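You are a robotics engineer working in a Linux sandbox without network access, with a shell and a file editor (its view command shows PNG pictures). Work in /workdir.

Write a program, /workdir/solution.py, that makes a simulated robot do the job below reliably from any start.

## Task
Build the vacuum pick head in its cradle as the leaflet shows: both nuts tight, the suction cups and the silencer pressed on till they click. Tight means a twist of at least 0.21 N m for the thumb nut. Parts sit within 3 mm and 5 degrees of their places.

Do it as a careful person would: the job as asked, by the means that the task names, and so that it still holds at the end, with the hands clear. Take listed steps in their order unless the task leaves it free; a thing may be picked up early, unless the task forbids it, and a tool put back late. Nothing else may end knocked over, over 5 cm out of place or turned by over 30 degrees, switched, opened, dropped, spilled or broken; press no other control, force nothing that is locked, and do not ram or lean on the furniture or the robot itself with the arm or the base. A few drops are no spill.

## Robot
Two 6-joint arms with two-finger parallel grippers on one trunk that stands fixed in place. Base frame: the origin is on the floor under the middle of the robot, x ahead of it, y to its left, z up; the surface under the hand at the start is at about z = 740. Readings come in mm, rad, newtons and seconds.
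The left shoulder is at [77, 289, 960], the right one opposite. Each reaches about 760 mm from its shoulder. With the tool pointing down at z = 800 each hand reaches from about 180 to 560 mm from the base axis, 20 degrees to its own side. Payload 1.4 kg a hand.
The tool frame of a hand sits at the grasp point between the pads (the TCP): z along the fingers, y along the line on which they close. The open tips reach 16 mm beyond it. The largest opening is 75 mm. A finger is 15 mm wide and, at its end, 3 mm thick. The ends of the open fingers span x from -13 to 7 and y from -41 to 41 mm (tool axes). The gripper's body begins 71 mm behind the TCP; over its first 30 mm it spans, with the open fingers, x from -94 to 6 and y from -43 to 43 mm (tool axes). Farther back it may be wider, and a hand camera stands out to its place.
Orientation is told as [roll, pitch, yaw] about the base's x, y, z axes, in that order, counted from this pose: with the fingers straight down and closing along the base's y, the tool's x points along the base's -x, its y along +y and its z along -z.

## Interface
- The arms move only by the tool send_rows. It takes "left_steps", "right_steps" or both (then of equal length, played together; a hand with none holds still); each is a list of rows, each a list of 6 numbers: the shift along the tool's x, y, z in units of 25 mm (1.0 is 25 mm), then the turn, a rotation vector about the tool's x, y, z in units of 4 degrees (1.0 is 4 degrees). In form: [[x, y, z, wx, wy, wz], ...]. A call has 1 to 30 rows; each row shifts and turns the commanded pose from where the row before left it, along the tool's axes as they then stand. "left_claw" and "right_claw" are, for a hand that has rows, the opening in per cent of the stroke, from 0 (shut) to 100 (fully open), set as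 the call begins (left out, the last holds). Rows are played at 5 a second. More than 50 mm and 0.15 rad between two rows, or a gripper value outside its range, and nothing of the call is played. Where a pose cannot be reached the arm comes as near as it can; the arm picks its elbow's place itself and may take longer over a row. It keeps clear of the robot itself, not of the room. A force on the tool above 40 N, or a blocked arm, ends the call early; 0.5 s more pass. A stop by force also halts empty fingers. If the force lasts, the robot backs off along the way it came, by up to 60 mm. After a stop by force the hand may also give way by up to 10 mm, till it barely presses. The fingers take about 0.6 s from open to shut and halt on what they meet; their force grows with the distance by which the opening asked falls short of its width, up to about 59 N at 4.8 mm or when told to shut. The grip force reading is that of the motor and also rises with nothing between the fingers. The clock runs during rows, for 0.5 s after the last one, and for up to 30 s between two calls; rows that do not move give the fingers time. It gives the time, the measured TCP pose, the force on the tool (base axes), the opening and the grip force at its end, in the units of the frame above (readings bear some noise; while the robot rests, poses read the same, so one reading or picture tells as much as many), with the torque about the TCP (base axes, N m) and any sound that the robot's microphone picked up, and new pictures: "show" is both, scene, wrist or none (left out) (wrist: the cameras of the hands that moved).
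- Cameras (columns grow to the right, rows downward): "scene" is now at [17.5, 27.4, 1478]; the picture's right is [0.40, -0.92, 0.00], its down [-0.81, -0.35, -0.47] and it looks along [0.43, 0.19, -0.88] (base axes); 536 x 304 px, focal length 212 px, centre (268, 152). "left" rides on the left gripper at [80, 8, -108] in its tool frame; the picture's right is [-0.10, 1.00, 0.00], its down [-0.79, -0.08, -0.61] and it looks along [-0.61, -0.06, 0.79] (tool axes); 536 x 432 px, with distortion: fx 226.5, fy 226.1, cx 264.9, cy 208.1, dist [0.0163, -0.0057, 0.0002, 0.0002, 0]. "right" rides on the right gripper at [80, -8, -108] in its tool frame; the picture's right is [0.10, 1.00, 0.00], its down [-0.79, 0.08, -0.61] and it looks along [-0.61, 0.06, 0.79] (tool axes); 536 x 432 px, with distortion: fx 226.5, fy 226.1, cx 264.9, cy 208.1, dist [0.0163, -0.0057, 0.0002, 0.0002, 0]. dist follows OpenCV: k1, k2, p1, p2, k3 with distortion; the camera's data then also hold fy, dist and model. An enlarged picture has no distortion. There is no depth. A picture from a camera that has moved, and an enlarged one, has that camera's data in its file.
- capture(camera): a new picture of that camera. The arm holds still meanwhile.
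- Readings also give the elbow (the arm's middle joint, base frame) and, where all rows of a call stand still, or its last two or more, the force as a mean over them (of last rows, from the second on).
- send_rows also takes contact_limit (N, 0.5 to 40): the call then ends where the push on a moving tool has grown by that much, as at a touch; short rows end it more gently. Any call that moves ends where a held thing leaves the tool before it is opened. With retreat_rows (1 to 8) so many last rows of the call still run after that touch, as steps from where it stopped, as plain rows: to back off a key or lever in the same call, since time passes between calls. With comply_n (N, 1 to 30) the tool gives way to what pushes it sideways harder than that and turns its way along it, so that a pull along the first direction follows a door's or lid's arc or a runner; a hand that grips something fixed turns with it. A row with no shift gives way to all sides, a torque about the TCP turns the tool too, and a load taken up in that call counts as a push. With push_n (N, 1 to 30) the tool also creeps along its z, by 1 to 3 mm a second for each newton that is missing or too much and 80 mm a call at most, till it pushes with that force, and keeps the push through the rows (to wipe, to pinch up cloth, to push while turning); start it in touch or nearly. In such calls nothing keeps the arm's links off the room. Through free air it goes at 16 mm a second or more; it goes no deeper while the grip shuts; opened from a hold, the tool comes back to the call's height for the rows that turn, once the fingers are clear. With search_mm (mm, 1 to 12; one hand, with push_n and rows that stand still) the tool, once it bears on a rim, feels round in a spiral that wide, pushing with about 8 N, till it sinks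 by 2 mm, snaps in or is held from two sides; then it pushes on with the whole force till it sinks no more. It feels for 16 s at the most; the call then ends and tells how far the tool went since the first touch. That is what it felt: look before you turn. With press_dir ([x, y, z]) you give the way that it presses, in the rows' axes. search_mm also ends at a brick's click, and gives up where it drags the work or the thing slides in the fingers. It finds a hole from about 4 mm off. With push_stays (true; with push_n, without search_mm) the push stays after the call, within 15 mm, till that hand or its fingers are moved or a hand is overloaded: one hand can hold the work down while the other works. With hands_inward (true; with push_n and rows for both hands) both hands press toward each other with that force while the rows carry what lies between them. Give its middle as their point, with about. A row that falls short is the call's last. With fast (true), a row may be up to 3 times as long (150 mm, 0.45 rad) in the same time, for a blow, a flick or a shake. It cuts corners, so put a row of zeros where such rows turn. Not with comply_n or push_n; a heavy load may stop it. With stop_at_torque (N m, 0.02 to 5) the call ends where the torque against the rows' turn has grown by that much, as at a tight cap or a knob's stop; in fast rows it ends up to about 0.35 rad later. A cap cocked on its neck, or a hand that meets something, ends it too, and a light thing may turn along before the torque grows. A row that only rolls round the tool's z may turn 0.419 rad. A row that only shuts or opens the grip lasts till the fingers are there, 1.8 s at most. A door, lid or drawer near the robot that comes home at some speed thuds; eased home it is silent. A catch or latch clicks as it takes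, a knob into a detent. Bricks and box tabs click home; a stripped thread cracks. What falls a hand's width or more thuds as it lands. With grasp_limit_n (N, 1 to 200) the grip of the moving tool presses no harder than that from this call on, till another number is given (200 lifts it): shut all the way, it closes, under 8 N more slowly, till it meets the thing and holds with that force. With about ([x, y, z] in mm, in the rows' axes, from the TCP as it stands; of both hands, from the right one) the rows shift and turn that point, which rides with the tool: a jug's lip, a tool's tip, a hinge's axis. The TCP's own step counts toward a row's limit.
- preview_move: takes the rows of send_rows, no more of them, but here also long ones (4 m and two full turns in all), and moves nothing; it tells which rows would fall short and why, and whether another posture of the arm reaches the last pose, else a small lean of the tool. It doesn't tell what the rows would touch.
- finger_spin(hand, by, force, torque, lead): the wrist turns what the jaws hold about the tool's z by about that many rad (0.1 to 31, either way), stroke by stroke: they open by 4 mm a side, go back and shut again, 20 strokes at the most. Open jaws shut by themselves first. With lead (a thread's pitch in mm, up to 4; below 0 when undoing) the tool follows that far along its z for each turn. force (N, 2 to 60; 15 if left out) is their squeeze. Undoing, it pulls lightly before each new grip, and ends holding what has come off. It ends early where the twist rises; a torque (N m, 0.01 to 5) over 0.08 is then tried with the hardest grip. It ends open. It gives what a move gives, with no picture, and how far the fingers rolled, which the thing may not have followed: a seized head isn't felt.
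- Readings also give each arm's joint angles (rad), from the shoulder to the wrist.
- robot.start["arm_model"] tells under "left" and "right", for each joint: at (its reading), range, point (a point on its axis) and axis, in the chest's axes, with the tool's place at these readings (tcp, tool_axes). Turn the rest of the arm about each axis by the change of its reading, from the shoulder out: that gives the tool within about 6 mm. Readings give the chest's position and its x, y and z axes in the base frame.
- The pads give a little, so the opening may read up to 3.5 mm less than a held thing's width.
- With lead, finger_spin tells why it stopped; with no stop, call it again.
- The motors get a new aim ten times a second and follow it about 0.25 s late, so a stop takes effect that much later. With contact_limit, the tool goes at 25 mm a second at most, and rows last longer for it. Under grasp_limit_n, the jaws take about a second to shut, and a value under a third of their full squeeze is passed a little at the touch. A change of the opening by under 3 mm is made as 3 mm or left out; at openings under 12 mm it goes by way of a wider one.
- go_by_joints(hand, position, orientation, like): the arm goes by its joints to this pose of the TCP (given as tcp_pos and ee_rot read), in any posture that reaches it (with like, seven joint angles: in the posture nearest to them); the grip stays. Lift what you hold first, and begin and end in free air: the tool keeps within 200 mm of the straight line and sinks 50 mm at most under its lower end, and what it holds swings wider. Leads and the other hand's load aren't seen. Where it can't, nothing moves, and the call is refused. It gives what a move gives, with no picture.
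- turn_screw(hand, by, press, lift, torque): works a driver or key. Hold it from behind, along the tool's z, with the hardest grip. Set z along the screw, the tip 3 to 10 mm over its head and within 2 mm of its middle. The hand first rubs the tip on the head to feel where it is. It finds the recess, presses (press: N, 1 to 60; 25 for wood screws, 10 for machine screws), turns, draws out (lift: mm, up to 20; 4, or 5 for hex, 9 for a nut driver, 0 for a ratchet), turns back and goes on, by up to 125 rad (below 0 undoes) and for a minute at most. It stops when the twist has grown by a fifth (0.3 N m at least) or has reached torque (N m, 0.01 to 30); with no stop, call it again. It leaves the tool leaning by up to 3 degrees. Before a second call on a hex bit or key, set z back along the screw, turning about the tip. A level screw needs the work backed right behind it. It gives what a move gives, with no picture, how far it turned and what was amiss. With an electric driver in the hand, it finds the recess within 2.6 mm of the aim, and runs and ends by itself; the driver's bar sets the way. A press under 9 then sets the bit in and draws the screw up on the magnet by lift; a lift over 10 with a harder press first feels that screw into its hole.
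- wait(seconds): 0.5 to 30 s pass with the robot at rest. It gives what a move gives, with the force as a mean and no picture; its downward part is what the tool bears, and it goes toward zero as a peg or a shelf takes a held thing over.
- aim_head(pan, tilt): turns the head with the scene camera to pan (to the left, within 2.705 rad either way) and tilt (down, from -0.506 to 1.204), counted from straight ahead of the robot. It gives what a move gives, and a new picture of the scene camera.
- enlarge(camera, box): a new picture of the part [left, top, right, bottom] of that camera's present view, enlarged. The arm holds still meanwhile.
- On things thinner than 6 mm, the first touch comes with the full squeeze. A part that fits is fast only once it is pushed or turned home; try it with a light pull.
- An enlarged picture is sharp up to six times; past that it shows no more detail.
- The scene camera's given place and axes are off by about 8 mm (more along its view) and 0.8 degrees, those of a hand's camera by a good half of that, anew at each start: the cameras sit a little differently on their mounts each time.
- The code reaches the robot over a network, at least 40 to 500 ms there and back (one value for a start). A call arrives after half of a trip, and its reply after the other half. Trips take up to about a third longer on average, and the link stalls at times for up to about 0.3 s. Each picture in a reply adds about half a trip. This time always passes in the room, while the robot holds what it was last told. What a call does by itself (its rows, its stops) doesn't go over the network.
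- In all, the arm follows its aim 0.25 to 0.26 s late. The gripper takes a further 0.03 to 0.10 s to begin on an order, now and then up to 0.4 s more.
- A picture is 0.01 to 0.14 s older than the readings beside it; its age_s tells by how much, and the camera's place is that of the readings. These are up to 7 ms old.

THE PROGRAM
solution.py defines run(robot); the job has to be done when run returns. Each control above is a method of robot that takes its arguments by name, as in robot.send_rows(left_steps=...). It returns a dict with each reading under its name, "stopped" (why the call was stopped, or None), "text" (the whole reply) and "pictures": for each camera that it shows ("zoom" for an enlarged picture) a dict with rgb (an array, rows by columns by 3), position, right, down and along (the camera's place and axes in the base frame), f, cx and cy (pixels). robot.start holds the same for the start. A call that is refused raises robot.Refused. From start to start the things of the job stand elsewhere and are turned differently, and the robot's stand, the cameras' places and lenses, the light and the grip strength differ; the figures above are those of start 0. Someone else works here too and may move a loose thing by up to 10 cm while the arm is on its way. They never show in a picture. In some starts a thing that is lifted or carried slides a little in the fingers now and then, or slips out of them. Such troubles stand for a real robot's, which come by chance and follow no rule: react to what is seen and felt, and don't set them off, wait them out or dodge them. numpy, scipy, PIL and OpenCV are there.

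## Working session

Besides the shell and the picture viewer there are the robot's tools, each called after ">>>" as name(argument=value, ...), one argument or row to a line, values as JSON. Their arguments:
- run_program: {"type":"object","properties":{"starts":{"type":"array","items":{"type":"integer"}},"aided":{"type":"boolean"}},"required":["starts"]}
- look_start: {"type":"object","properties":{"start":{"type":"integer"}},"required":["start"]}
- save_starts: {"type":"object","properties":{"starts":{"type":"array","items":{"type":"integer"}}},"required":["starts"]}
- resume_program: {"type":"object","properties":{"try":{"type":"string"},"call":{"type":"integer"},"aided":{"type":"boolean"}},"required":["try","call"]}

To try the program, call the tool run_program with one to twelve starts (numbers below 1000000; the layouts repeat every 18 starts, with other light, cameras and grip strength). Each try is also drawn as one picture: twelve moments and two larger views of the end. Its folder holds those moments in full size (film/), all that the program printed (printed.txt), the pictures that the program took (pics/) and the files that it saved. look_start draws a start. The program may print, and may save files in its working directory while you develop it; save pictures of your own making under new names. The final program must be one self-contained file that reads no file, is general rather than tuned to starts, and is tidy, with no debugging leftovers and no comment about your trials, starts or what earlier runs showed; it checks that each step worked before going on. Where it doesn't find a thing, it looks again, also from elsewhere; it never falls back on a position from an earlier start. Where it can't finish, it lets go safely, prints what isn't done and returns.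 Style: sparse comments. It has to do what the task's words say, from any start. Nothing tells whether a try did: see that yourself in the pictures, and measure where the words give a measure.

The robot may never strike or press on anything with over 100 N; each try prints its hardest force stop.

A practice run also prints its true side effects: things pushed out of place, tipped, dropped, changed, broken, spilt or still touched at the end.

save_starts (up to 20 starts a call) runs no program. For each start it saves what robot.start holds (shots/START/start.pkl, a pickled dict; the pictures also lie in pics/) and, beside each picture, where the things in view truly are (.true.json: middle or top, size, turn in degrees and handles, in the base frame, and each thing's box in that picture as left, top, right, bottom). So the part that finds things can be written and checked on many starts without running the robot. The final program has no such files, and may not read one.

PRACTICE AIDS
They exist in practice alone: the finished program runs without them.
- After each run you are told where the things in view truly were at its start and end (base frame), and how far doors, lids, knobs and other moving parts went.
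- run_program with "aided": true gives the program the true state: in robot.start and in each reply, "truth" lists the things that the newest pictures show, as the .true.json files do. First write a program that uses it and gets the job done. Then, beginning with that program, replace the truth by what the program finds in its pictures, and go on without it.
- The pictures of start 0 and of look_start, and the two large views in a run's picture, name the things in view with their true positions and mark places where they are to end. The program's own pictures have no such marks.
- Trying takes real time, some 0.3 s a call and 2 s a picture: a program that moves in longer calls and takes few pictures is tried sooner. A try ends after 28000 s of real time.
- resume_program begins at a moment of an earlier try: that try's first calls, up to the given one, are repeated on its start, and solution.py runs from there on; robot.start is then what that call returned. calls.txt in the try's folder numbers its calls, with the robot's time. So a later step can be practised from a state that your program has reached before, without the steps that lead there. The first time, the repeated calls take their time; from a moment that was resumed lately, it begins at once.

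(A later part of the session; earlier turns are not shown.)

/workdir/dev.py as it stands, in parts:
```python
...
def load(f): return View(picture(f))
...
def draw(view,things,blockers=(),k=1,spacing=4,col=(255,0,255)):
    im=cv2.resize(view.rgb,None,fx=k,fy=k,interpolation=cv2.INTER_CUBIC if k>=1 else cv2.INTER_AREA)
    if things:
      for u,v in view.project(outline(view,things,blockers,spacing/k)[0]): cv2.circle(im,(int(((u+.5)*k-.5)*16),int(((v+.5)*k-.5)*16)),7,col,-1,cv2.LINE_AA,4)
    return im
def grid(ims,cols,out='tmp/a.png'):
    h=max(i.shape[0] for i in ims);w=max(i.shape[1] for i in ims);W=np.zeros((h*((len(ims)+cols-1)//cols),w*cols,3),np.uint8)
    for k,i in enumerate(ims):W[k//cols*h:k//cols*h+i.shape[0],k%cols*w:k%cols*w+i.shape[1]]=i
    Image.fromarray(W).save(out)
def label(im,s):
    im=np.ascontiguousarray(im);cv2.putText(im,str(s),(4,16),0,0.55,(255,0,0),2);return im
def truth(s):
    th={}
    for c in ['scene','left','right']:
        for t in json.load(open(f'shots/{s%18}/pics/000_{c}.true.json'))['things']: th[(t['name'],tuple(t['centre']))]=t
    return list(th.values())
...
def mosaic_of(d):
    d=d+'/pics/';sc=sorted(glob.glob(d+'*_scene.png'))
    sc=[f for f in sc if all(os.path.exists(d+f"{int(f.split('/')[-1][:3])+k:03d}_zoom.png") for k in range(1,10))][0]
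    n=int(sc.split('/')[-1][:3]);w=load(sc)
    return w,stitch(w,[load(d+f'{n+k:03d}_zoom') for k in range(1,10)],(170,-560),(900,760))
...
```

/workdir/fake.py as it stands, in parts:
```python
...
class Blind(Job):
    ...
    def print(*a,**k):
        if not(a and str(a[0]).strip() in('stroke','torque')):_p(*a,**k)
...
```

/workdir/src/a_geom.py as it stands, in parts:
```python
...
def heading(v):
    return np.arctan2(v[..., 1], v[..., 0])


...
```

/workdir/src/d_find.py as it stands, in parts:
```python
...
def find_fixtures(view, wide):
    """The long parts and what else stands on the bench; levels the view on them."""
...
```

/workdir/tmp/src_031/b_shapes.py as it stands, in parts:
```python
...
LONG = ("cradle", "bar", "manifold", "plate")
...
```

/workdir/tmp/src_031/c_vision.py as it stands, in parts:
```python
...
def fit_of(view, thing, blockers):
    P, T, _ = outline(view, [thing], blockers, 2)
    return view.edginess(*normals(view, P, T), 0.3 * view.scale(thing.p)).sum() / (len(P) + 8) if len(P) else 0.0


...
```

View /workdir/tmp/a.png

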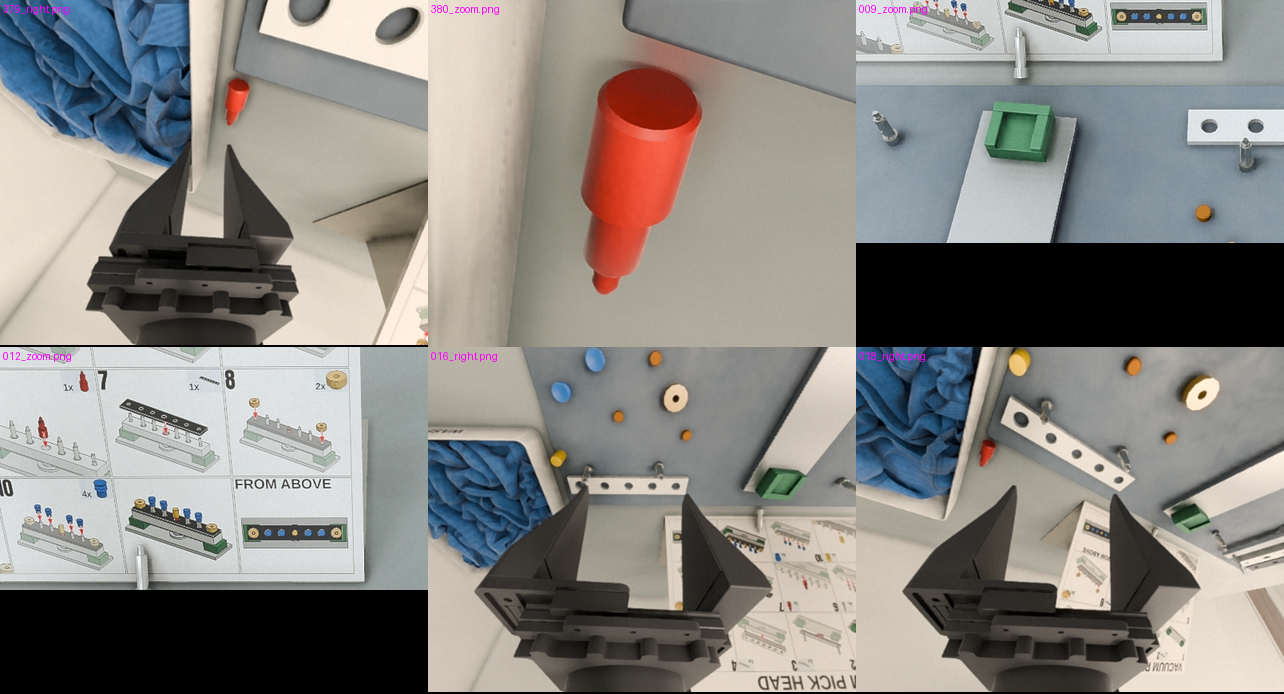

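```bash
cd /workdir && sed -n 1,75p src/b_shapes.py; sed -n 140,240p src/b_shapes.py; sed -n 66,125p src/d_find.py; sed -n 355,385p src/d_find.py
```

```text
# ---------------------------------------------------------------- shapes

TABLE, MAT = 740.0, 746.0
PORTS, STUDS = (-76.0, -38.0, 38.0, 76.0), (-118.0, 118.0)
RACK_HOLES = [(-86, 7.5), (-43, 7.5), (0, 7.5), (43, 7.5), (86, 9.7)]


def box(lo, hi):
    return lattice(*zip(lo, hi)).astype(float)


def box_lines(v):
    return [(v[i], v[i + k]) for i in range(8) for k in (1, 2, 4) if not i & k]


def chain(points):
    return list(zip(points, points[1:]))


def loop(points, z):
    return chain([(x, y, z) for x, y in points + points[:1]])


def along(a, b, step):
    a, b = np.array(a, float), np.array(b, float)
    n = max(1, round(norm(b - a) / step))
    return a + (np.arange(n)[:, None] + 0.5) / n * (b - a), np.tile((b - a) / n, (n, 1))


def around(x, r, z, step):
    n = max(12, round(2 * np.pi * r / step))
    a = np.arange(n) * 2 * np.pi / n
    out = np.c_[np.cos(a), np.sin(a), 0 * a]
    return r * out + [x, 0, z], np.cross(UP, out) * 2 * np.pi * r / n


class Shape:
    """Convex solids and turned profiles (x, [(r, z), ...]), with the lines and rings that show on them."""

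    def __init__(self, solids=(), lines=(), lathes=(), rings=(), bores=(), step=2.07, fine=0.83, domes=(), faint=()):
        self.solids, self.bores = [np.array(v, float) for v in solids], np.reshape(bores, (-1, 2))
        self.planes = [np.unique(ConvexHull(v).equations.round(6), axis=0) for v in self.solids]
        self.lathes = [(x, np.array(p, float)) for x, p in lathes]
        marks = [along(a, b, step) for a, b in lines] + [around(*ring, fine) for ring in rings]
        self.marks = [np.vstack([np.zeros((0, 3))] + [m[k] for m in marks]) for k in (0, 1)]
        self.domes, self.faint = [around(0, *dome, fine) for dome in domes], [around(*ring, fine) for ring in faint]
        self.cones = np.array([(x, *a, *b) for x, p in self.lathes for a, b in chain(p) if b[1] > a[1]]).reshape(-1, 5)
        flanks = [np.hstack(along(c[:3], c[[0, 3, 4]], fine * 0.7)) for c in self.cones]
        self.flanks = np.vstack([np.zeros((0, 6))] + flanks)
        self.corners = np.vstack(self.solids + [around(x, r, z, 4)[0] for x, p in self.lathes for r, z in p])
        self.lo, self.hi = self.corners.min(0), self.corners.max(0)

    def edges(self, eye, close=True):
        """Points of the outline as seen from the eye, and the piece of outline that each stands for."""
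        x, r, z, _, dr, dz = self.flanks.T
        c = (r + dr * (eye[2] - z) / dz) / (np.hypot(eye[0] - x, eye[1]) + 1e-9)
        P, T = map(list, zip(self.marks, *self.faint * close))
        for rim, pieces in self.domes:   # a rounded rim shows on its far side only
            P.append(rim)
            T.append(pieces * ((flat(rim) * (eye - rim)).sum(1, keepdims=True) < 0))
        for side in (1, -1):
            a = np.arctan2(eye[1], eye[0] - x) + side * np.arccos(np.clip(c, -1, 1))
            P.append(np.c_[x + r * np.cos(a), r * np.sin(a), z])
            T.append(np.c_[dr * np.cos(a), dr * np.sin(a), dz] * (np.abs(c) < 0.97)[:, None])
        return np.vstack(P), np.vstack(T)

    def hides(self, P, eye):
        far = norm(eye - P)
        D = (eye - P) / far[:, None] + 1e-9
        a, b = (self.lo - P) / D, (self.hi - P) / D
        i = np.flatnonzero(np.minimum(np.maximum(a, b).min(1), far) > np.maximum(np.minimum(a, b).max(1), 0.3))
        hidden = np.zeros(len(P), bool)
        P, D = P[i], D[i]
    rings = [(0, boss, 0.3), (0, boss, foot)] + [(x, *ring) for x in STUDS for ring in ((stud, 22), (crown, 72))]
    return Shape([v], box_lines(v), studs + [(0, [(boss, 0), (boss, foot)])], rings)


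def leaflet_shape(half=212.0, back=150.0, height=260.0):
    face = [(-half, 0, 0), (half, 0, 0), (half, back, height), (-half, back, height)]
    return Shape([face + [(-half, 190, 0), (half, 190, 0)]], chain(face + face[:1]), step=6.1)


def basket_shape(x=161.0, y=127.0, height=57.5):
    lines = []
    for z in (0, height):
        for s in (1, -1):
            lines += [((20 - x, s * y, z), (x - 20, s * y, z)), ((s * x, 20 - y, z), (s * x, y - 20, z))]
    return Shape([box((-x, -y, 0), (x, y, height))], lines, step=6.1)


def finger_shape():
    """The finger on the +y side, shut."""
    end = [(x, y, 16) for x in (6.0, -5.2) for y in (0, 2.9)]
    knee = [(x, y, -10) for x in (7.4, -26.5) for y in (0, 6.8)]
    root = [(x, y, -35) for x in (7.4, -55) for y in (0, 24)]
    slide = [(x, y, z) for x in (7.4, -94) for y in (0, 33) for z in (-47, -72)]
    lines = [(end[1], knee[1]), (end[2], knee[2]), (end[0], knee[0]), (end[0], end[2]), (end[0], (6.0, 2.1, 16))]
    return Shape([end + knee, knee + root, root + slide], lines, step=0.43)


def stand_shape():
    """The robot's mounting plate with the feet of its arms."""
    foot = np.vstack([around(60, r, z, 25)[0] for r, z in ((34, 857), (50, 1060))])
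    return Shape([box((-200, -525, 790), (163, 500, 857)), foot + 300 * EY, foot - 300 * EY])


SHAPES = {
    "mat": slab(812, 329, MAT - TABLE, step=6.1),
    "rack": slab(212.5, 34.4, 6.5, RACK_HOLES),
    "leaflet": leaflet_shape(),
    "basket": basket_shape(),
    "cradle": cradle_shape(),
    "bar": bar_shape(),
    "manifold": manifold_shape(),
    "plate": slab(270, 44, 8, bored(6.5, 5.6, 4.5), (0, 1)),
    "filter": turned([(5.8, 0), (7, 1.2), (7, 8.8), (5.8, 10)], (0, 1, 2, 3)),
    "stem": turned([(5.8, 0), (7, 1.2), (7, 10.5), (5, 10.5), (5, 38.7), (4.3, 40), (2.9, 40), (3, 46.5), (1.8, 49)],
                   (0, 1, 2, 5, 8), (), (4, 7)),
    "cartridge": turned([(7.8, 0), (9, 1.2), (9, 21), (6, 21), (6, 36.8), (5.1, 38), (2.9, 38), (3, 44.5), (1.8, 47)],
                        (0, 1, 2, 5, 8), (), (4, 7)),
    "nut": turned([(9, 0), (9, 4.8), (14.8, 4.8), (14.8, 16)], (0, 1, 2, 3), [(4.2, 0), (4.2, 16)]),
    "silencer": turned([(8, 0), (7.93, 25.35), (7.1, 26)], (0,), [(3.1, 0)], (1,)),
    "cup": turned([(7.35, 0), (7.35, 11.1), (9.8, 12.9), (6.8, 15.5), (9.8, 18), (6.8, 21), (10, 24.05), (9.37, 24.4)],
                  (0, 2, 4, 6, 7), [(3.1, 0)]),
    "finger": finger_shape(),
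    "palm": Shape([box((-96, -52, -105), (8, 52, -50)), box((-105, -60, -200), (17, 60, -105))]),
    "camera": Shape([[(x, y, z) for x, z in ((72, -110), (96, -93), (116, -118), (92, -135)) for y in (-26, 26)],
                     box((0, -16, -122), (80, 16, -106))]),
    "limb": turned([(42, -35), (42, 295)], ()),
    "wrist": turned([(48, -40), (48, 120)], ()),
    "stand": stand_shape(),
}
LONG = ("cradle", "bar", "manifold", "plate")
PRESSED = ("silencer", "cup")
SMALL = {"filter": 4, "stem": 4, "cartridge": 1, "nut": 2, "silencer": 1, "cup": 4}


class Thing:
    def __init__(self, kind, p, R=np.eye(3)):
        self.kind, self.shape, self.p, self.R = kind, SHAPES[kind], np.array(p, float), R
        self.match = 0.0
        self.seen = 0.0

    def world(self, P):
        return np.asarray(P) @ self.R.T + self.p

    def local(self, P):
        return (P - self.p) @ self.R

    def move(self, shift, rotation, centre):
        self.p, self.R = centre + rotation @ (self.p - centre) + shift, rotation @ self.R

    def copy(self):
        return Thing(self.kind, self.p, self.R)

    @property
    def axis(self):
        return self.R[:, 2]

    @property
    def upright(self):
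        return self.R[2, 2] > 0.97

    @property
    def corners(self):
        return self.world(self.shape.corners)

    @property
    def height(self):
        return self.shape.hi[2]

    @property
    def middle(self):
        return self.p + self.axis * self.height / 2
    P = thing.world(thing.shape.marks[0][::5])
    return len(unhidden(view, P, [b for b in blockers if b is not thing])) / len(P)


def plausible(view, thing, others):
    """Whether a long thing has the right colour and a place of its own."""
    kind = thing.kind
    if kind == "leaflet":
        return thing.R[0, 1] > 0.7 and view.sample(view.project(thing.world(lattice([-150, 0, 150], [0], [-25])))).std(0).max() < 25
    reach = 0.8 * thing.shape.hi[0]
    if kind == "basket":
        c = view.sample(view.project(thing.world(lattice([-reach, 0, reach], [-70, 0, 70], [45]))))
        return (c[:, 2] > 1.4 * c[:, 0]).mean() > 0.6
    if kind == "mat":
        return sum((np.abs(thing.local(t.p)) < thing.shape.hi)[:2].all() for t in others if t.kind in LONG + ("rack",)) > 1
    if kind == "cradle":
        c = view.sample(view.project(thing.world(lattice([-130, -110, 110, 130], [-12, 12], [33]))))
        return (c[:, 1] > 1.15 * c[:, 0]).mean() > 0.45
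    top = thing.shape.solids[0][:, 2].max()
    P = thing.world(lattice(np.array([-0.9, -0.53, -0.18, 0.18, 0.53, 0.9]) * reach, [-10, 10], [top]))
    if len(unhidden(view, P - 12 * unit(view.p - P), [t for t in others if t.kind != "mat"])) < 7:
        return False
    dark = np.median(view.sample(view.project(P))) < 0.72 * np.median(view.rgb[::16, ::16])
    return dark == (kind == "plate")


def find_long(view, segments, kind, others, floor=0.0):
    """Lays a long edge of the shape on each straight edge of the picture and keeps the best fit."""
    shape = SHAPES[kind]
    z = {"plate": MAT + 9, "mat": TABLE, "leaflet": TABLE, "basket": TABLE}.get(kind, MAT) + floor
    edge = np.array([0, shape.solids[0][:, 1].min(), 0 if kind == "leaflet" else shape.solids[0][:, 2].max()])
    ends = view.at_height(segments, z + edge[2])
    lengths = norm(ends[:, 1] - ends[:, 0])
    blockers = [t for t in others if t.kind != "mat"]
    found = []
    for a, b in ends[(lengths > max(70, 0.35 * shape.hi[0])) & (lengths < 2.12 * shape.hi[0])]:
        slack = 1.07 * shape.hi[0] - norm(b - a) / 2
        for d in (unit(b - a), unit(a - b)):
            R = about(UP, heading(d))
            thing = Thing(kind, (a + b) / 2 - R @ edge, R)
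            P, T, _ = outline(view, [thing], [], 6)
            if len(P) > 20:
                shifts = np.arange(-slack, slack + 1, 2.0)[:, None] * d
                score = rate(view, P, T, np.c_[shifts, 0 * shifts], thing.p, 1.5 * view.scale(thing.p))
                thing.p += shifts[score.argmax()]
                found.append((score.max(), thing))
    best, tried = [], []
    for _, t in sorted(found, key=lambda f: -f[0]):
        if len(best) == 6 or any(norm(t.p - p) < 2.5 for p in tried):
            continue
        if plausible(view, t, others) and share_in_view(view, t, blockers) > (0.6 if kind in LONG else 0.45):
            tried.append(t.p)
            free = Freedom([t], t.p, [8, 8, 6, 0.01, 0.01, 0.05], t.R)
            snap(view, [t], blockers, free, [6 * (kind in SHELVES), 8 * (kind in SHELVES), 0, 0, 0, 0], 2)
            refine([view], [t], blockers, [free], 4, 4)
            best.append((fit_of(view, t, blockers) * share_in_view(view, t, blockers) ** 0.5, t))
    score, thing = max(best, key=lambda f: f[0], default=(0, None))
    return thing if score > (0.4 if kind in LONG + ("rack",) else 0.2) else None


        tilt = 0.2 * (abs(thing.axis[2]) < 0.97)
        free = Freedom([thing], thing.middle, np.ones(6), view.R if tilt else np.eye(3))
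        snap(view, [thing], blockers, free, [5, 5, 0, tilt, tilt, tilt / 2], 1.2)
        judge(thing)
    best = result[0][1]
    side = unit(np.cross(best.axis, view.p - best.middle))
    for shift, slant in lattice([-2.5, 2.5], [-0.06, 0.06] if abs(best.axis[2]) < 0.97 else [0]):
        judge(posed(kind, best.middle + shift * side, unit(best.axis + slant * side)))
    return result[0]


def find_fixtures(view, wide):
    """The long parts and what else stands on the bench; levels the view on them."""
    segments, things = straight_edges(view), [Thing("stand", [0, 0, 0])]
    for kind in ("plate", "cradle", "manifold", "bar", "rack", "mat", "leaflet", "basket"):
        thing = find_long(view, segments, kind, things)
        if thing is None:
            continue
        things.append(thing)
        z = {"plate": MAT + 9, "mat": TABLE, "leaflet": TABLE, "basket": TABLE}.get(kind, MAT)
        if len(things) == 2:
            shift = (z - thing.p[2]) * wide.R[:, 2] / wide.R[2, 2]
            view.p, wide.p, thing.p = view.p + shift, wide.p + shift, thing.p + shift
        thing.p, thing.R = view.at_height(view.project(thing.p), z), about(UP, heading(thing.R[:, 0]))
        if kind in ("mat", "basket"):
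            level = Freedom([view, wide], things[1].p, [FIXED, FIXED, 20, 0.02, 0.02, FIXED])
            refine([view], things[1:], things, [level] + [on_plane(t, 10, 0.05) for t in things[1:]], 5, 5)
    return things
```

```bash
cd /workdir && cat src/g_find.py; cat dev.py | head -60
```

```text
# ---------------------------------------------------------------- taking stock

HEAD_POSES = (0.0, 1.1), (0.15, 1.02), (-0.1, 1.17), (0.05, 1.1)


class Stock(Bench):
    AREA = (np.array([130.0, -430.0]), np.array([790.0, 720.0]))

    def spare(self, kind):
        return [t for t in self.all(kind) if t not in self.built]

    def missing(self, kind):
        return SMALL.get(kind, 1) - len(self.all(kind))

    def scenery(self):
        return self.blockers() + self.all("mat")

    def overview(self):
        """The whole bench from above."""
        corners = lattice([-95, 95], [-185, 185], [0])
        tiles = [self.from_above(P + corners, 4) for P in lattice([285, 480, 675], [-225, 145, 515], [MAT])]
        return stitch(self.head, tiles, (170, -560), (900, 760))

    def gather(self, view, area, kinds, trust=True):
        """Puts the missing parts that show clearly on the map, and returns the doubtful ones."""
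        doubtful = []
        for group in ([k for k in kinds if k in HUES], [k for k in kinds if k not in HUES]):
            found = [f for k in group if self.missing(k) for f in find_small(view, k, self.scenery(), area, self.missing(k))]
            for score, thing in distinct(view, found):
                if trust and thing.upright and score > 0.38 and self.missing(thing.kind):
                    self.things.append(thing)
                elif score > 0.12:
                    doubtful.append(thing)
        return doubtful

    def examine(self, arm, guesses, done):
        """Takes a close look at the guesses in view, and returns the others."""
        rest = []
        for guess in guesses:
            view = arm.anchored(arm.lens, *arm.pose())
            sight = unit(view.p - guess.middle)
            P = guess.middle + 25 * sight + lattice([-12, 0, 12], [-12, 0, 12], [0])
            known = [t for t in done if t.kind == guess.kind] + self.all(*SMALL)
            if len(unhidden(view, P, self.blockers())) < 8 or view.scale(guess.p) < 0.6:
                rest.append(guess)
            elif self.missing(guess.kind) and all(norm(np.cross(t.middle - guess.middle, sight)) > 11 for t in known):
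                done.append(guess)
                score, thing = identify(arm.close_up(guess.middle, 42), guess, self.scenery())
                self.things += [thing] * bool(score > 0.22)
        return rest

    def lookouts(self, P):
        """Postures (arm, joints) from which a hand's camera overlooks the bench, and which of the points each one shows."""
        x, y, yaw, pitch = lattice(range(250, 560, 60), range(-330, 600, 75), np.arange(-2, 3) * 0.8, [0, 0.25, 0.5]).T
        p, postures, shown = np.c_[x, y, 0 * x + 905], [], []
        for arm in self.arms:
            R = about(UP, heading(p - arm.kin.base) + yaw) @ about(EY, -pitch) @ DOWNWARD
            q = arm.kin.joints(p, R)
            i = np.flatnonzero((arm.kin.margin(q) > 0.22) & (np.abs(q[:, 0] - 0.25) < 0.8))
            for k in i[self.clearance(BODY_SKIN, p[i], R[i]) > 25]:
                view = arm.anchored(arm.lens, p[k], R[k])
                clear = np.isin(np.arange(len(P)), unhidden(view, P, self.all("stand", "basket", "cradle", "manifold")))
                postures.append((arm, q[k]))
                shown.append(clear & view.shows(P, 25) & (view.project(P)[:, 1] < 170) & (norm(P - view.p) < 340))
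        return postures, np.array(shown)

    def scan(self, arm, q, wanted, guesses):
        self.use(arm)
        self.travel(arm, arm.solve(*arm.kin.pose(q)), STROKE)
        self.locate(arm)
        done = []
        guesses = self.examine(arm, guesses, done)
        for left in (148, 0, 296):
            if wanted():
                view = arm.view(self.robot.enlarge(camera=arm.side, box=[left, 0, left + 240, 194])["pictures"]["zoom"])
                P = view.at_height(lattice(*zip((0, 0), view.size)), MAT)[:, :2].clip(*self.AREA)
                self.examine(arm, self.gather(view, (P.min(0), P.max(0)), wanted(), False)[:4], done)
        return guesses

    def seek(self, wanted, guesses, near=None, looks=14):
        """Scans the likeliest parts of the bench with the hands' cameras, as long as any kind of part is wanted."""
        if not wanted():
            return
        P = lattice(*[np.arange(a, b, 20) for a, b in zip(*self.AREA)], [MAT + 15])
        odds = np.where(ground(P, self.things, 55) > TABLE, 1, 0.15) * np.where(P[:, 1] < self.built[0].p[1], 1, 0.4)
        odds[unhidden(self.head, P - 12 * EX, self.all("stand"))] /= 4
        for weight, p in [(15 * 0.7 ** k, t.middle) for k, t in enumerate(guesses)] + [(10, near)] * (near is not None):
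            odds += weight * np.exp(-(norm(flat(P - p)) / 30) ** 2)
        postures, shown = self.lookouts(P)
        fresh = self.chance.uniform(0.85, 1, len(postures)) / [1 + 0.2 * q[5] ** 2 + (q[0] - 0.2) ** 2 for _, q in postures]
        for _ in range(looks):
            k = (shown @ odds * fresh).argmax()
            try:
                guesses = self.scan(*postures[k], wanted, guesses)
                odds[shown[k]] = np.minimum(odds[shown[k]] * 0.1, 0.6)
            except Failed as trouble:
                print(trouble)
            fresh *= [0.3 if norm(q - postures[k][1]) < 0.6 and arm is postures[k][0] else 1 for arm, q in postures]
            if not wanted():
                break

    def search(self, kind, near=None):
        """Finds a part anew: from above first, then with the hands' cameras."""
        view, count = self.review(), self.missing(kind)
        if kind in SMALL:
            self.seek(lambda: [kind] * (self.missing(kind) == count), self.gather(view, self.AREA, [kind], False), near)
        for pan, tilt in HEAD_POSES[1:] if kind in LONG else ():
            thing = find_long(view, straight_edges(view), kind, self.things)
            if thing is not None:
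                self.things.append(thing)
                break
            view = self.turn_head(pan, tilt)
        if not self.spare(kind):
            raise Failed(f"no {kind} was found")

    def turn_head(self, pan, tilt):
        """Looks from elsewhere, and ties the new view to the map."""
        self.head = View(self.robot.aim_head(pan=pan, tilt=tilt)["pictures"]["scene"])
        view, marks = self.overview(), self.all("mat", "rack", *LONG)
        if marks:
            free = Freedom([view, self.head], marks[0].p, [20, 20, 20, 0.02, 0.02, 0.02])
            snap(view, marks, self.all("stand"), free, [36, 36, 0, 0, 0, 0.03], 4)
            refine([view], marks, self.all("stand"), [free], 8, 8)
        return view

    def review(self):
        """A new overview; if the cradle has been moved, the map follows it with what is built."""
        for arm in self.arms:
            self.park(arm)
        view, cradle = self.overview(), self.built[0]
        if fit_of(view, cradle, self.built) < 0.3:
            found = find_long(view, straight_edges(view), "cradle", [t for t in self.things if t not in self.built])
            if found is not None:
                way = found.R[:, 0] * np.sign(found.R[:, 0] @ cradle.R[:, 0])
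                move = (view.at_height(view.project(found.p), cradle.p[2]) - cradle.p,
                        about(UP, heading(way) - heading(cradle.R[:, 0])), cradle.p)
                for thing in self.built:
                    thing.move(*move)
        return view

    def survey(self):
        with suppress(Failed):
            self.together([self.parked(arm) for arm in self.arms])
        for arm in self.arms:
            self.park(arm)
            self.calibrate(arm)
        for pan, tilt in HEAD_POSES:
            view = self.turn_head(pan, tilt)
            self.things = find_fixtures(view, self.head)
            if not any(map(self.missing, LONG + ("mat", "leaflet"))):
                break
        if self.missing("cradle"):
            raise Failed("the cradle was not found")
        self.built = self.all("cradle")
        self.seek(lambda: list(filter(self.missing, SMALL)), self.gather(view, self.AREA, SMALL), looks=6)
import glob,json,pickle,sys,time,os
from PIL import Image
for _f in sorted(glob.glob('/workdir/src/[a-z]_*.py')): exec(compile(open(_f).read(),_f,'exec'))
np.set_printoptions(suppress=True,linewidth=200,precision=3)
def picture(f):
    f=f[:-4] if f.endswith('.png') else f
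    d=json.load(open(f+'.json'));d['rgb']=np.array(Image.open(f+'.png').convert('RGB'));return d
def load(f): return View(picture(f))
def rpy(r): return Rotation.from_euler('xyz',r).as_matrix()@DOWNWARD
def draw(view,things,blockers=(),k=1,spacing=4,col=(255,0,255)):
    im=cv2.resize(view.rgb,None,fx=k,fy=k,interpolation=cv2.INTER_CUBIC if k>=1 else cv2.INTER_AREA)
    if things:
      for u,v in view.project(outline(view,things,blockers,spacing/k)[0]): cv2.circle(im,(int(((u+.5)*k-.5)*16),int(((v+.5)*k-.5)*16)),7,col,-1,cv2.LINE_AA,4)
    return im
def grid(ims,cols,out='tmp/a.png'):
    h=max(i.shape[0] for i in ims);w=max(i.shape[1] for i in ims);W=np.zeros((h*((len(ims)+cols-1)//cols),w*cols,3),np.uint8)
    for k,i in enumerate(ims):W[k//cols*h:k//cols*h+i.shape[0],k%cols*w:k%cols*w+i.shape[1]]=i
    Image.fromarray(W).save(out)
def label(im,s):
    im=np.ascontiguousarray(im);cv2.putText(im,str(s),(4,16),0,0.55,(255,0,0),2);return im
def truth(s):
    th={}
    for c in ['scene','left','right']:
        for t in json.load(open(f'shots/{s%18}/pics/000_{c}.true.json'))['things']: th[(t['name'],tuple(t['centre']))]=t
    return list(th.values())
NAMES={'build cradle':'cradle','carrier bar':'bar','vacuum manifold':'manifold','clamp plate':'plate','bronze filter':'filter','cup stem':'stem','venturi cartridge':'cartridge','suction cup':'cup','thumb nut':'nut','silencer':'silencer'}
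def rundir(s): return sorted(glob.glob(f'runs/*_start{s}'))[-1]
def fitshape(kind,make,x,cases,iters=4,reach=0.8,free=None,prior=0.5,quiet=False):
    """cases: (views,things,blockers,freedom_maker). Joint fit of shape parameters with poses eliminated."""
    x=np.array(x,float);free=list(range(len(x))) if free is None else free
    for it in range(iters):
        S=make(x);Sd=[make(x+1e-4*np.eye(len(x))[k]) for k in free];SHAPES[kind]=S;n=len(free);A=np.eye(n)*prior;b=np.zeros(n);ms=[]
        for views,things,blockers,fr in cases:
            for t in things:t.shape=SHAPES[t.kind]
            F=fr() if callable(fr) else fr
            ms.append(refine(views,things,blockers,F,reach,2));Js=[];es=[]
            for v in views:
                for t in things:
                    eye=t.local(v.p);P0,T=t.shape.edges(eye);P=t.world(P0);i=unhidden(v,P,list(things)+list(blockers));i=i[norm(T[i])>0]
                    if not len(i):continue
                    P=P[i];T=T[i]@t.R.T;uv,nn=normals(v,P,unit(T));sc=np.median(v.scale(P));L=max(2,reach*sc);s,g=nearest_edges(v,uv,nn,L)
                    G=np.stack([((v.project(P+0.01*e)-uv)*nn).sum(1)*100 for e in np.eye(3)],1);J=np.zeros((len(P),n))
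                    if t.kind==kind:
                        for k,Sk in enumerate(Sd):
                            Q=Sk.edges(eye)[0]
                            if len(Q)==len(P0):J[:,k]=(((Q-P0)[i]@t.R.T)*G).sum(1)*1e4
                    J=np.hstack([J]+[((t in f.members)-(v in f.members))*np.c_[G,np.cross(P-f.centre,G)]@f.basis for f in F])
                    w=np.sqrt(g/(g+4)*(g>1.5)*np.minimum(1,norm(T)*sc/3))/(1+(s/(0.5*L))**2)/np.hypot(.6,.25*sc);Js.append(J*w[:,None]);es.append(s*w)
            if not Js:continue
            J=np.vstack(Js);e=np.concatenate(es);H=J.T@J;h=J.T@e;h[n:]-=np.concatenate([f.used for f in F]);K=H[:n,n:]@np.linalg.inv(H[n:,n:]+np.eye(len(h)-n))
            A+=H[:n,:n]-K@H[n:,:n];b+=h[:n]-K@h[n:]
        x[free]+=np.linalg.solve(A,b)
    SHAPES[kind]=make(x)
    for c in cases:
        for t in c[1]:t.shape=SHAPES[t.kind]
    if not quiet:print(kind,x.round(2).tolist(),'sd',np.sqrt(np.diag(np.linalg.inv(A))).round(2),'match',np.round([np.min(ms),np.mean(ms)],2))
    return x
def mosaic_of(d):
    d=d+'/pics/';sc=sorted(glob.glob(d+'*_scene.png'))
    sc=[f for f in sc if all(os.path.exists(d+f"{int(f.split('/')[-1][:3])+k:03d}_zoom.png") for k in range(1,10))][0]
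```

```bash
cd /workdir && sed -n 60,100p dev.py; cat > t90.py <<'EOF'
from dev import *
ims=[]
for d in sorted(glob.glob('runs/031_*'))+sorted(glob.glob('runs/030_*')):
    r=mosaic_of(d)
    view,wide=r[0],r[1]
    th=find_fixtures(view,wide)
    b=[t for t in th if t.kind=='basket']
    print(d,[t.kind for t in th if t.kind not in LONG+('stand',)], b and (b[0].p.round(0),round(np.degrees(heading(b[0].R[:,0])),1),round(fit_of(view,b[0],th),2)),flush=True)
    if d.endswith(('151','115')): ims.append(label(draw(view,[t for t in th if t.kind!='stand'],[],1.0),d))
grid(ims,1)
EOF
export OMP_NUM_THREADS=1; timeout 570 python t90.py
```

```text
    sc=[f for f in sc if all(os.path.exists(d+f"{int(f.split('/')[-1][:3])+k:03d}_zoom.png") for k in range(1,10))][0]
    n=int(sc.split('/')[-1][:3]);w=load(sc)
    return w,stitch(w,[load(d+f'{n+k:03d}_zoom') for k in range(1,10)],(170,-560),(900,760))
exec(open('/workdir/harness.py').read());np.set_printoptions(precision=3)
def runlog(d):
    L,S=pickle.load(open(d+'/log.pkl','rb'));return L,S
class Replay:
    class Refused(Exception):pass
    def __init__(s,d,L,n):s.d=d;s.L=L;s.n=n;s.views=[]
    def __getattr__(s,name):
        def call(**k):
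            nm,_,r=s.L[s.n];assert nm==name,(s.n,nm,name);r=dict(r)
            r['pictures']={c:dict(p,rgb=np.array(Image.open(picfile(s.d,s.L,s.n)).convert('RGB'))) for c,p in r['pictures'].items()};s.n+=1;return r
        return call
def picfile(d,L,n):
    F=[f for f in sorted(glob.glob(d+'/pics/*.png'),key=lambda f:int(f.split('/')[-1].split('_')[0])) if '/000_' not in f]
    return F[sum(len(l[2]['pictures']) for l in L[1:n] if isinstance(l[2],dict))]
def snapat(d,name,n,LS={}):
    if d not in LS:LS[d]=runlog(d)
    L,S=LS[d];r=Replay(d,L,n)
    return loads([s for s in S if s[0]==name and s[1]==n][-1][2],r)
def joints_log(d,side='left'):
    """[(n,name,t,rows(cmd joints),q)]"""
    L,S=runlog(d);s=int(d.split('start')[1]);st=None;out=[]
    nm,n0,_=S[0];a=getattr(snapat(d,nm,n0)[0],side);p,R=a.command;kin=a.kin
    for n in range(n0,len(L)):
        nm,k,r=L[n]
        if not isinstance(r,dict):continue
        C=[]
        for x in np.array(k.get(side+'_steps',[])):p,R=p+R@x[:3]*25,R@turn(x[3:]*4*DEG);C.append(kin.joints(p,R))
        if side+'_tcp_pos' in r:
            P=np.array(r[side+'_tcp_pos']),rpy(r[side+'_ee_rot'])
            if 'now the measured' in r['text'] and C:p,R=P
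            out.append((n,nm,r['t'],np.array(C or [kin.joints(p,R)]),kin.joints(*P),len(C),r))
    return out
Dev=Job
runs/031_start144 ['rack', 'mat', 'leaflet', 'basket'] (array([ 579., -341.,  740.]), np.float64(-180.0), np.float32(0.68))
runs/031_start146 ['rack', 'mat', 'leaflet', 'basket'] (array([ 572., -286.,  740.]), np.float64(-179.5), np.float32(0.61))
runs/031_start148 ['rack', 'mat', 'leaflet', 'basket'] (array([ 583., -347.,  740.]), np.float64(179.5), np.float32(0.66))
runs/031_start149 ['rack', 'mat', 'leaflet', 'basket'] (array([ 679., -342.,  740.]), np.float64(-179.9), np.float32(0.63))
runs/031_start150 ['rack', 'mat', 'leaflet', 'basket'] (array([ 633., -433.,  740.]), np.float64(-179.5), np.float32(0.63))
runs/031_start151 ['rack', 'mat', 'leaflet', 'basket'] (array([ 540., -320.,  740.]), np.float64(-1.2), np.float32(0.56))
runs/031_start154 ['rack', 'mat', 'leaflet', 'basket'] (array([ 586., -355.,  740.]), np.float64(179.5), np.float32(0.71))
runs/031_start155 ['rack', 'mat', 'leaflet', 'basket'] (array([ 689., -399.,  740.]), np.float64(-0.6), np.float32(0.63))Traceback (most recent call last):
  File "/workdir/t90.py", line 4, in <module>
    r=mosaic_of(d)
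  File "/workdir/dev.py", line 60, in mosaic_of
    sc=[f for f in sc if all(os.path.exists(d+f"{int(f.split('/')[-1][:3])+k:03d}_zoom.png") for k in range(1,10))][0]
       ~~~~~~~~~~~~~~~~~~~~~~~~~~~~~~~~~~~~~~~~~~~~~~~~~~~~~~~~~~~~~~~~~~~~~~~~~~~~~~~~~~~~~~~~~~~~~~~~~~~~~~~~~~~~^^^
IndexError: list index out of range
```

View /workdir/tmp/a.png

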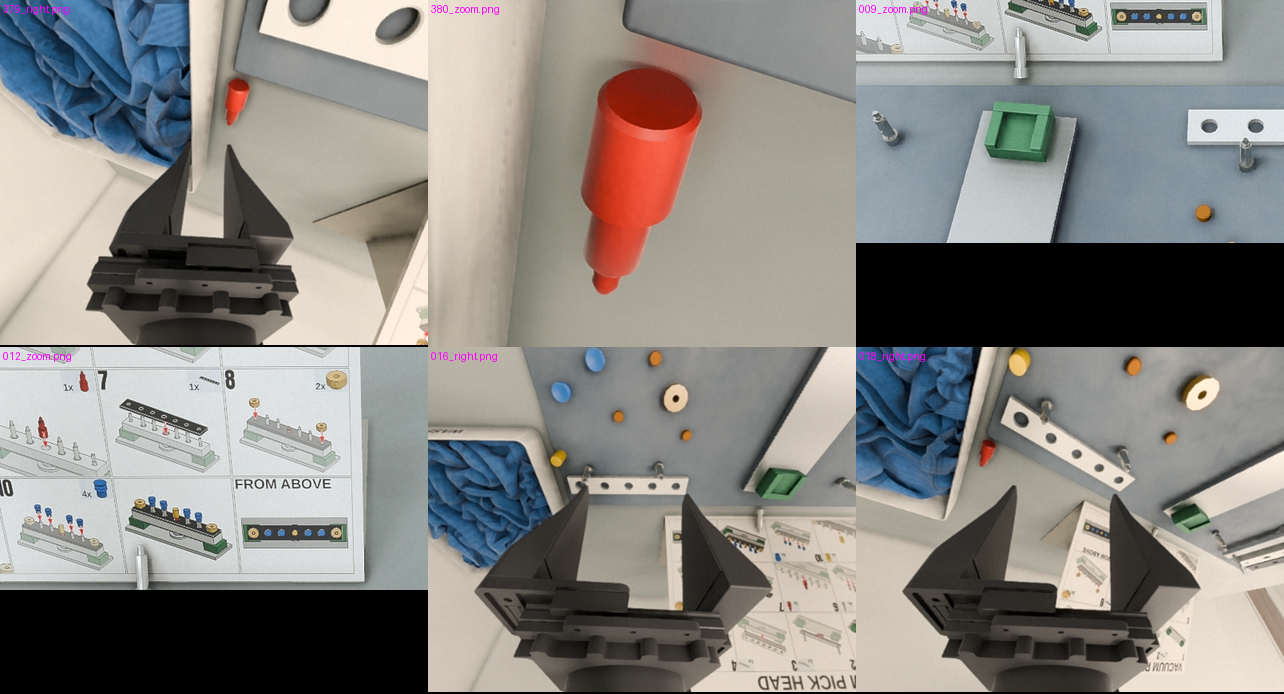

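```bash
cd /workdir && cat > t90.py <<'EOF'
from dev import *
ims=[]
for d in sorted(glob.glob('runs/031_*'))+sorted(glob.glob('runs/030_*')):
    try: wide,view=mosaic_of(d)
    except IndexError: print(d,'no mosaic'); continue
    th=find_fixtures(view,wide)
    b=[t for t in th if t.kind=='basket']; m=[t for t in th if t.kind=='mat']; c=[t for t in th if t.kind=='cradle']
    print(d,[t.kind[:2] for t in th if t.kind not in LONG+('stand',)], b and (b[0].p.round(0),round(float(np.degrees(heading(b[0].R[:,0]))),1),round(float(fit_of(view,b[0],th)),2)), m and b and (b[0].p-m[0].p).round(), c[0].p.round(),flush=True)
    if d.endswith(('151','115')): ims.append(label(draw(view,[t for t in th if t.kind!='stand'],[],1.0),d))
grid(ims,1)
EOF
export OMP_NUM_THREADS=1; timeout 570 python t90.py; python -c "
from dev import *
for t in truth(7):
    if 'basket' in t['name'] or 'cartr' in t['name'] or 'cradle' in t['name']: print(t)"
```

```text
runs/031_start144 ['ra', 'ma', 'le', 'ba'] (array([ 582., -341.,  740.]), 179.7, 0.58) [ 177. -549.    0.] [407. 298. 746.]
runs/031_start146 ['ra', 'ma', 'le', 'ba'] (array([ 577., -288.,  740.]), -179.4, 0.62) [ 187. -545.    0.] [412. 259. 746.]
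runs/031_start148 ['ra', 'ma', 'le', 'ba'] (array([ 580., -348.,  740.]), 179.8, 0.59) [ 177. -548.    0.] [425. 201. 746.]
runs/031_start149 ['ra', 'ma', 'le', 'ba'] (array([ 683., -342.,  740.]), -179.9, 0.57) [ 180. -544.    0.] [481. 208. 746.]
runs/031_start150 ['ra', 'ma', 'le', 'ba'] (array([ 633., -432.,  740.]), -179.6, 0.65) [ 183. -540.    0.] [471. 110. 746.]
runs/031_start151 ['ra', 'ma', 'le', 'ba'] (array([ 527., -321.,  740.]), 179.4, 0.65) [ 171. -549.    0.] [328. 209. 746.]
runs/031_start154 ['ra', 'ma', 'le', 'ba'] (array([ 581., -354.,  740.]), 179.5, 0.62) [ 175. -547.    0.] [397. 193. 746.]
runs/031_start155 ['ra', 'ma', 'le', 'ba'] (array([ 689., -402.,  740.]), 179.8, 0.64) [ 176. -546.    0.] [506. 164. 746.]
runs/031_start156 no mosaic
runs/031_start157 ['ra', 'ma', 'le', 'ba'] (array([ 626., -401.,  740.]), -179.5, 0.52) [ 178. -544.   -0.] [469. 145. 746.]
runs/031_start158 ['ra', 'ma', 'le', 'ba'] (array([ 480., -390.,  740.]), -179.8, 0.57) [ 181. -545.    0.] [319. 124. 746.]
runs/031_start159 ['ra', 'ma', 'le', 'ba'] (array([ 486., -435.,  740.]), -179.5, 0.68) [ 184. -544.    0.] [324. 110. 746.]
runs/030_start109 ['ra', 'ma', 'le', 'ba'] (array([ 619., -445.,  740.]), 179.9, 0.61) [ 177. -545.    0.] [427.  73. 746.]
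runs/030_start110 ['ra', 'ma', 'le', 'ba'] (array([ 588., -294.,  740.]), 180.0, 0.7) [ 180. -546.    0.] [430. 254. 746.]
runs/030_start111 ['ra', 'ma', 'le', 'ba'] (array([ 628., -449.,  740.]), 180.0, 0.61) [ 179. -545.    0.] [471.  97. 746.]
runs/030_start115 ['ra', 'ma', 'le', 'ba'] (array([ 530., -279.,  740.]), -179.4, 0.7) [ 187. -544.    0.] [319. 248. 746.]
runs/030_start116 ['ra', 'ma', 'le', 'ba'] (array([ 575., -415.,  740.]), 179.2, 0.63) [ 171. -548.    0.] [425. 133. 746.]
runs/030_start117 ['ra', 'ma', 'le', 'ba'] (array([ 524., -302.,  740.]), 179.3, 0.67) [ 174. -548.    0.] [371. 247. 746.]
runs/030_start122 ['ra', 'ma', 'le', 'ba'] (array([ 481., -386.,  740.]), -179.8, 0.54) [ 182. -547.    0.] [318. 129. 746.]
runs/030_start123 ['ra', 'ma', 'le', 'ba'] (array([ 494., -454.,  740.]), -179.6, 0.62) [ 187. -544.    0.] [328.  91. 746.]
runs/030_start124 ['ra', 'ma', 'le', 'ba'] (array([ 480., -326.,  740.]), -179.4, 0.55) [ 186. -541.    0.] [249. 231. 746.]
{'name': 'build cradle', 'centre': [325.0, 232.0, 764.0], 'size': [300.0, 90.0, 36.0], 'yaw': 174.0, 'tilt': 0, 'foot_top_z': [746.0, 782.0], 'box': [416, -1, 545, 219]}
{'name': 'venturi cartridge', 'centre': [546.0, -146.0, 749.0], 'size': [18.0, 18.0, 47.0], 'yaw': 90.0, 'tilt': 90, 'foot_top_z': [738.0, 760.0], 'box': [238, 225, 247, 247]}
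```

View /workdir/tmp/a.png

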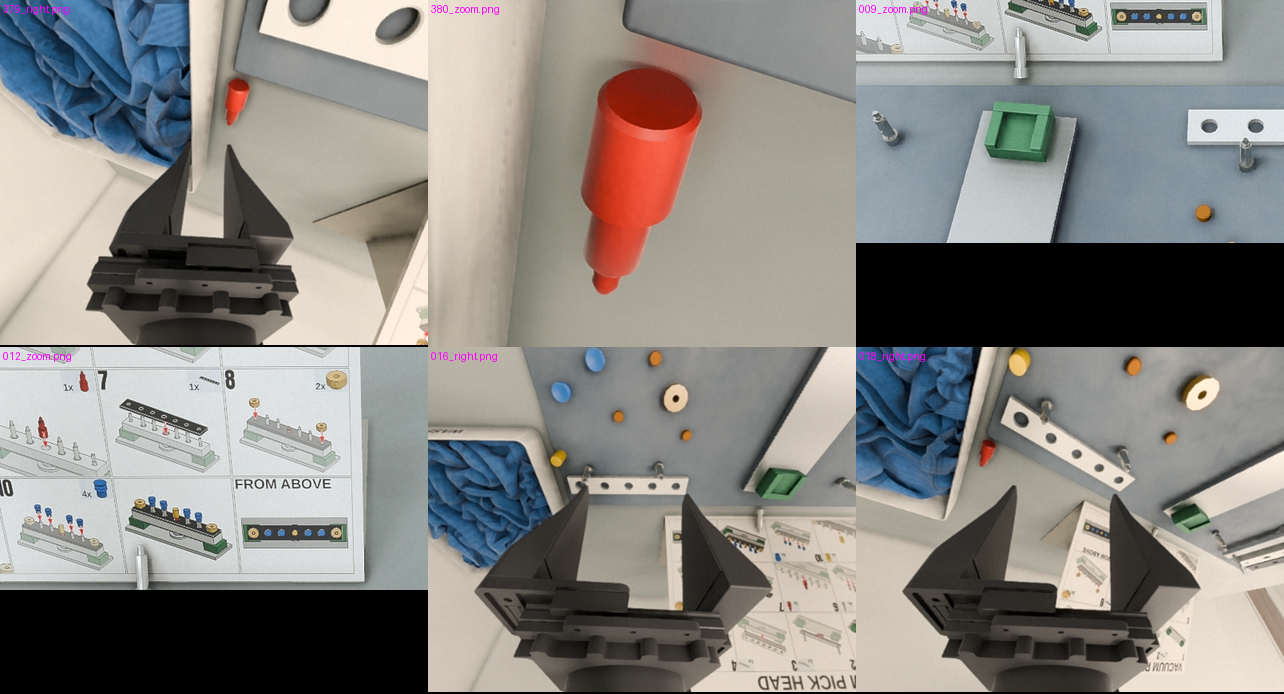

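```bash
cd /workdir && cat > t91.py <<'EOF'
from dev import *
d='runs/031_start151'
wide,view=mosaic_of(d)
th=find_fixtures(view,wide)
pickle.dump([(t.kind,t.p,t.R) for t in th],open('tmp/th151.pkl','wb'))
for t in th: print(t.kind,t.p.round(1),round(float(np.degrees(heading(t.R[:,0]))),1))
ims=[]
for n in ['016_right','018_right','379_right']:
    v=load(d+'/pics/'+n); print(n,v.p,v.R.T)
    v.p=v.p+[3,-23,0]
    ims.append(draw(v,[t for t in th if t.kind!='stand'],[],1.4))
ims.append(cv2.resize(np.array(Image.open(d+'/film/05_691s.png').convert('RGB'))[40:220,300:540],None,fx=3,fy=3,interpolation=cv2.INTER_CUBIC))
grid(ims,2)
EOF
export OMP_NUM_THREADS=1; timeout 570 python t91.py
```

```text
stand [0. 0. 0.] 0.0
plate [357.3 581.2 755. ] 179.5
cradle [328.2 209.5 746. ] 173.8
manifold [356.5 506.5 746. ] -0.5
bar [355.4 431.4 746. ] 179.5
rack [465.6 -60.1 746. ] -90.7
mat [355.7 227.9 740. ] 89.8
leaflet [551. 227. 740.] -90.7
basket [ 526.9 -320.6  740. ] 179.4
016_right [ 277.2  -22.2 1033.1] [[-0.099  0.995  0.007]
 [ 0.718  0.067  0.693]
 [ 0.689  0.073 -0.721]]
018_right [ 345.3 -128.2  988. ] [[-0.608  0.791 -0.065]
 [ 0.446  0.408  0.796]
 [ 0.657  0.455 -0.601]]
379_right [ 422.7 -126.5  885.2] [[-0.134  0.907 -0.398]
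 [ 0.436  0.415  0.799]
 [ 0.89  -0.067 -0.451]]
```

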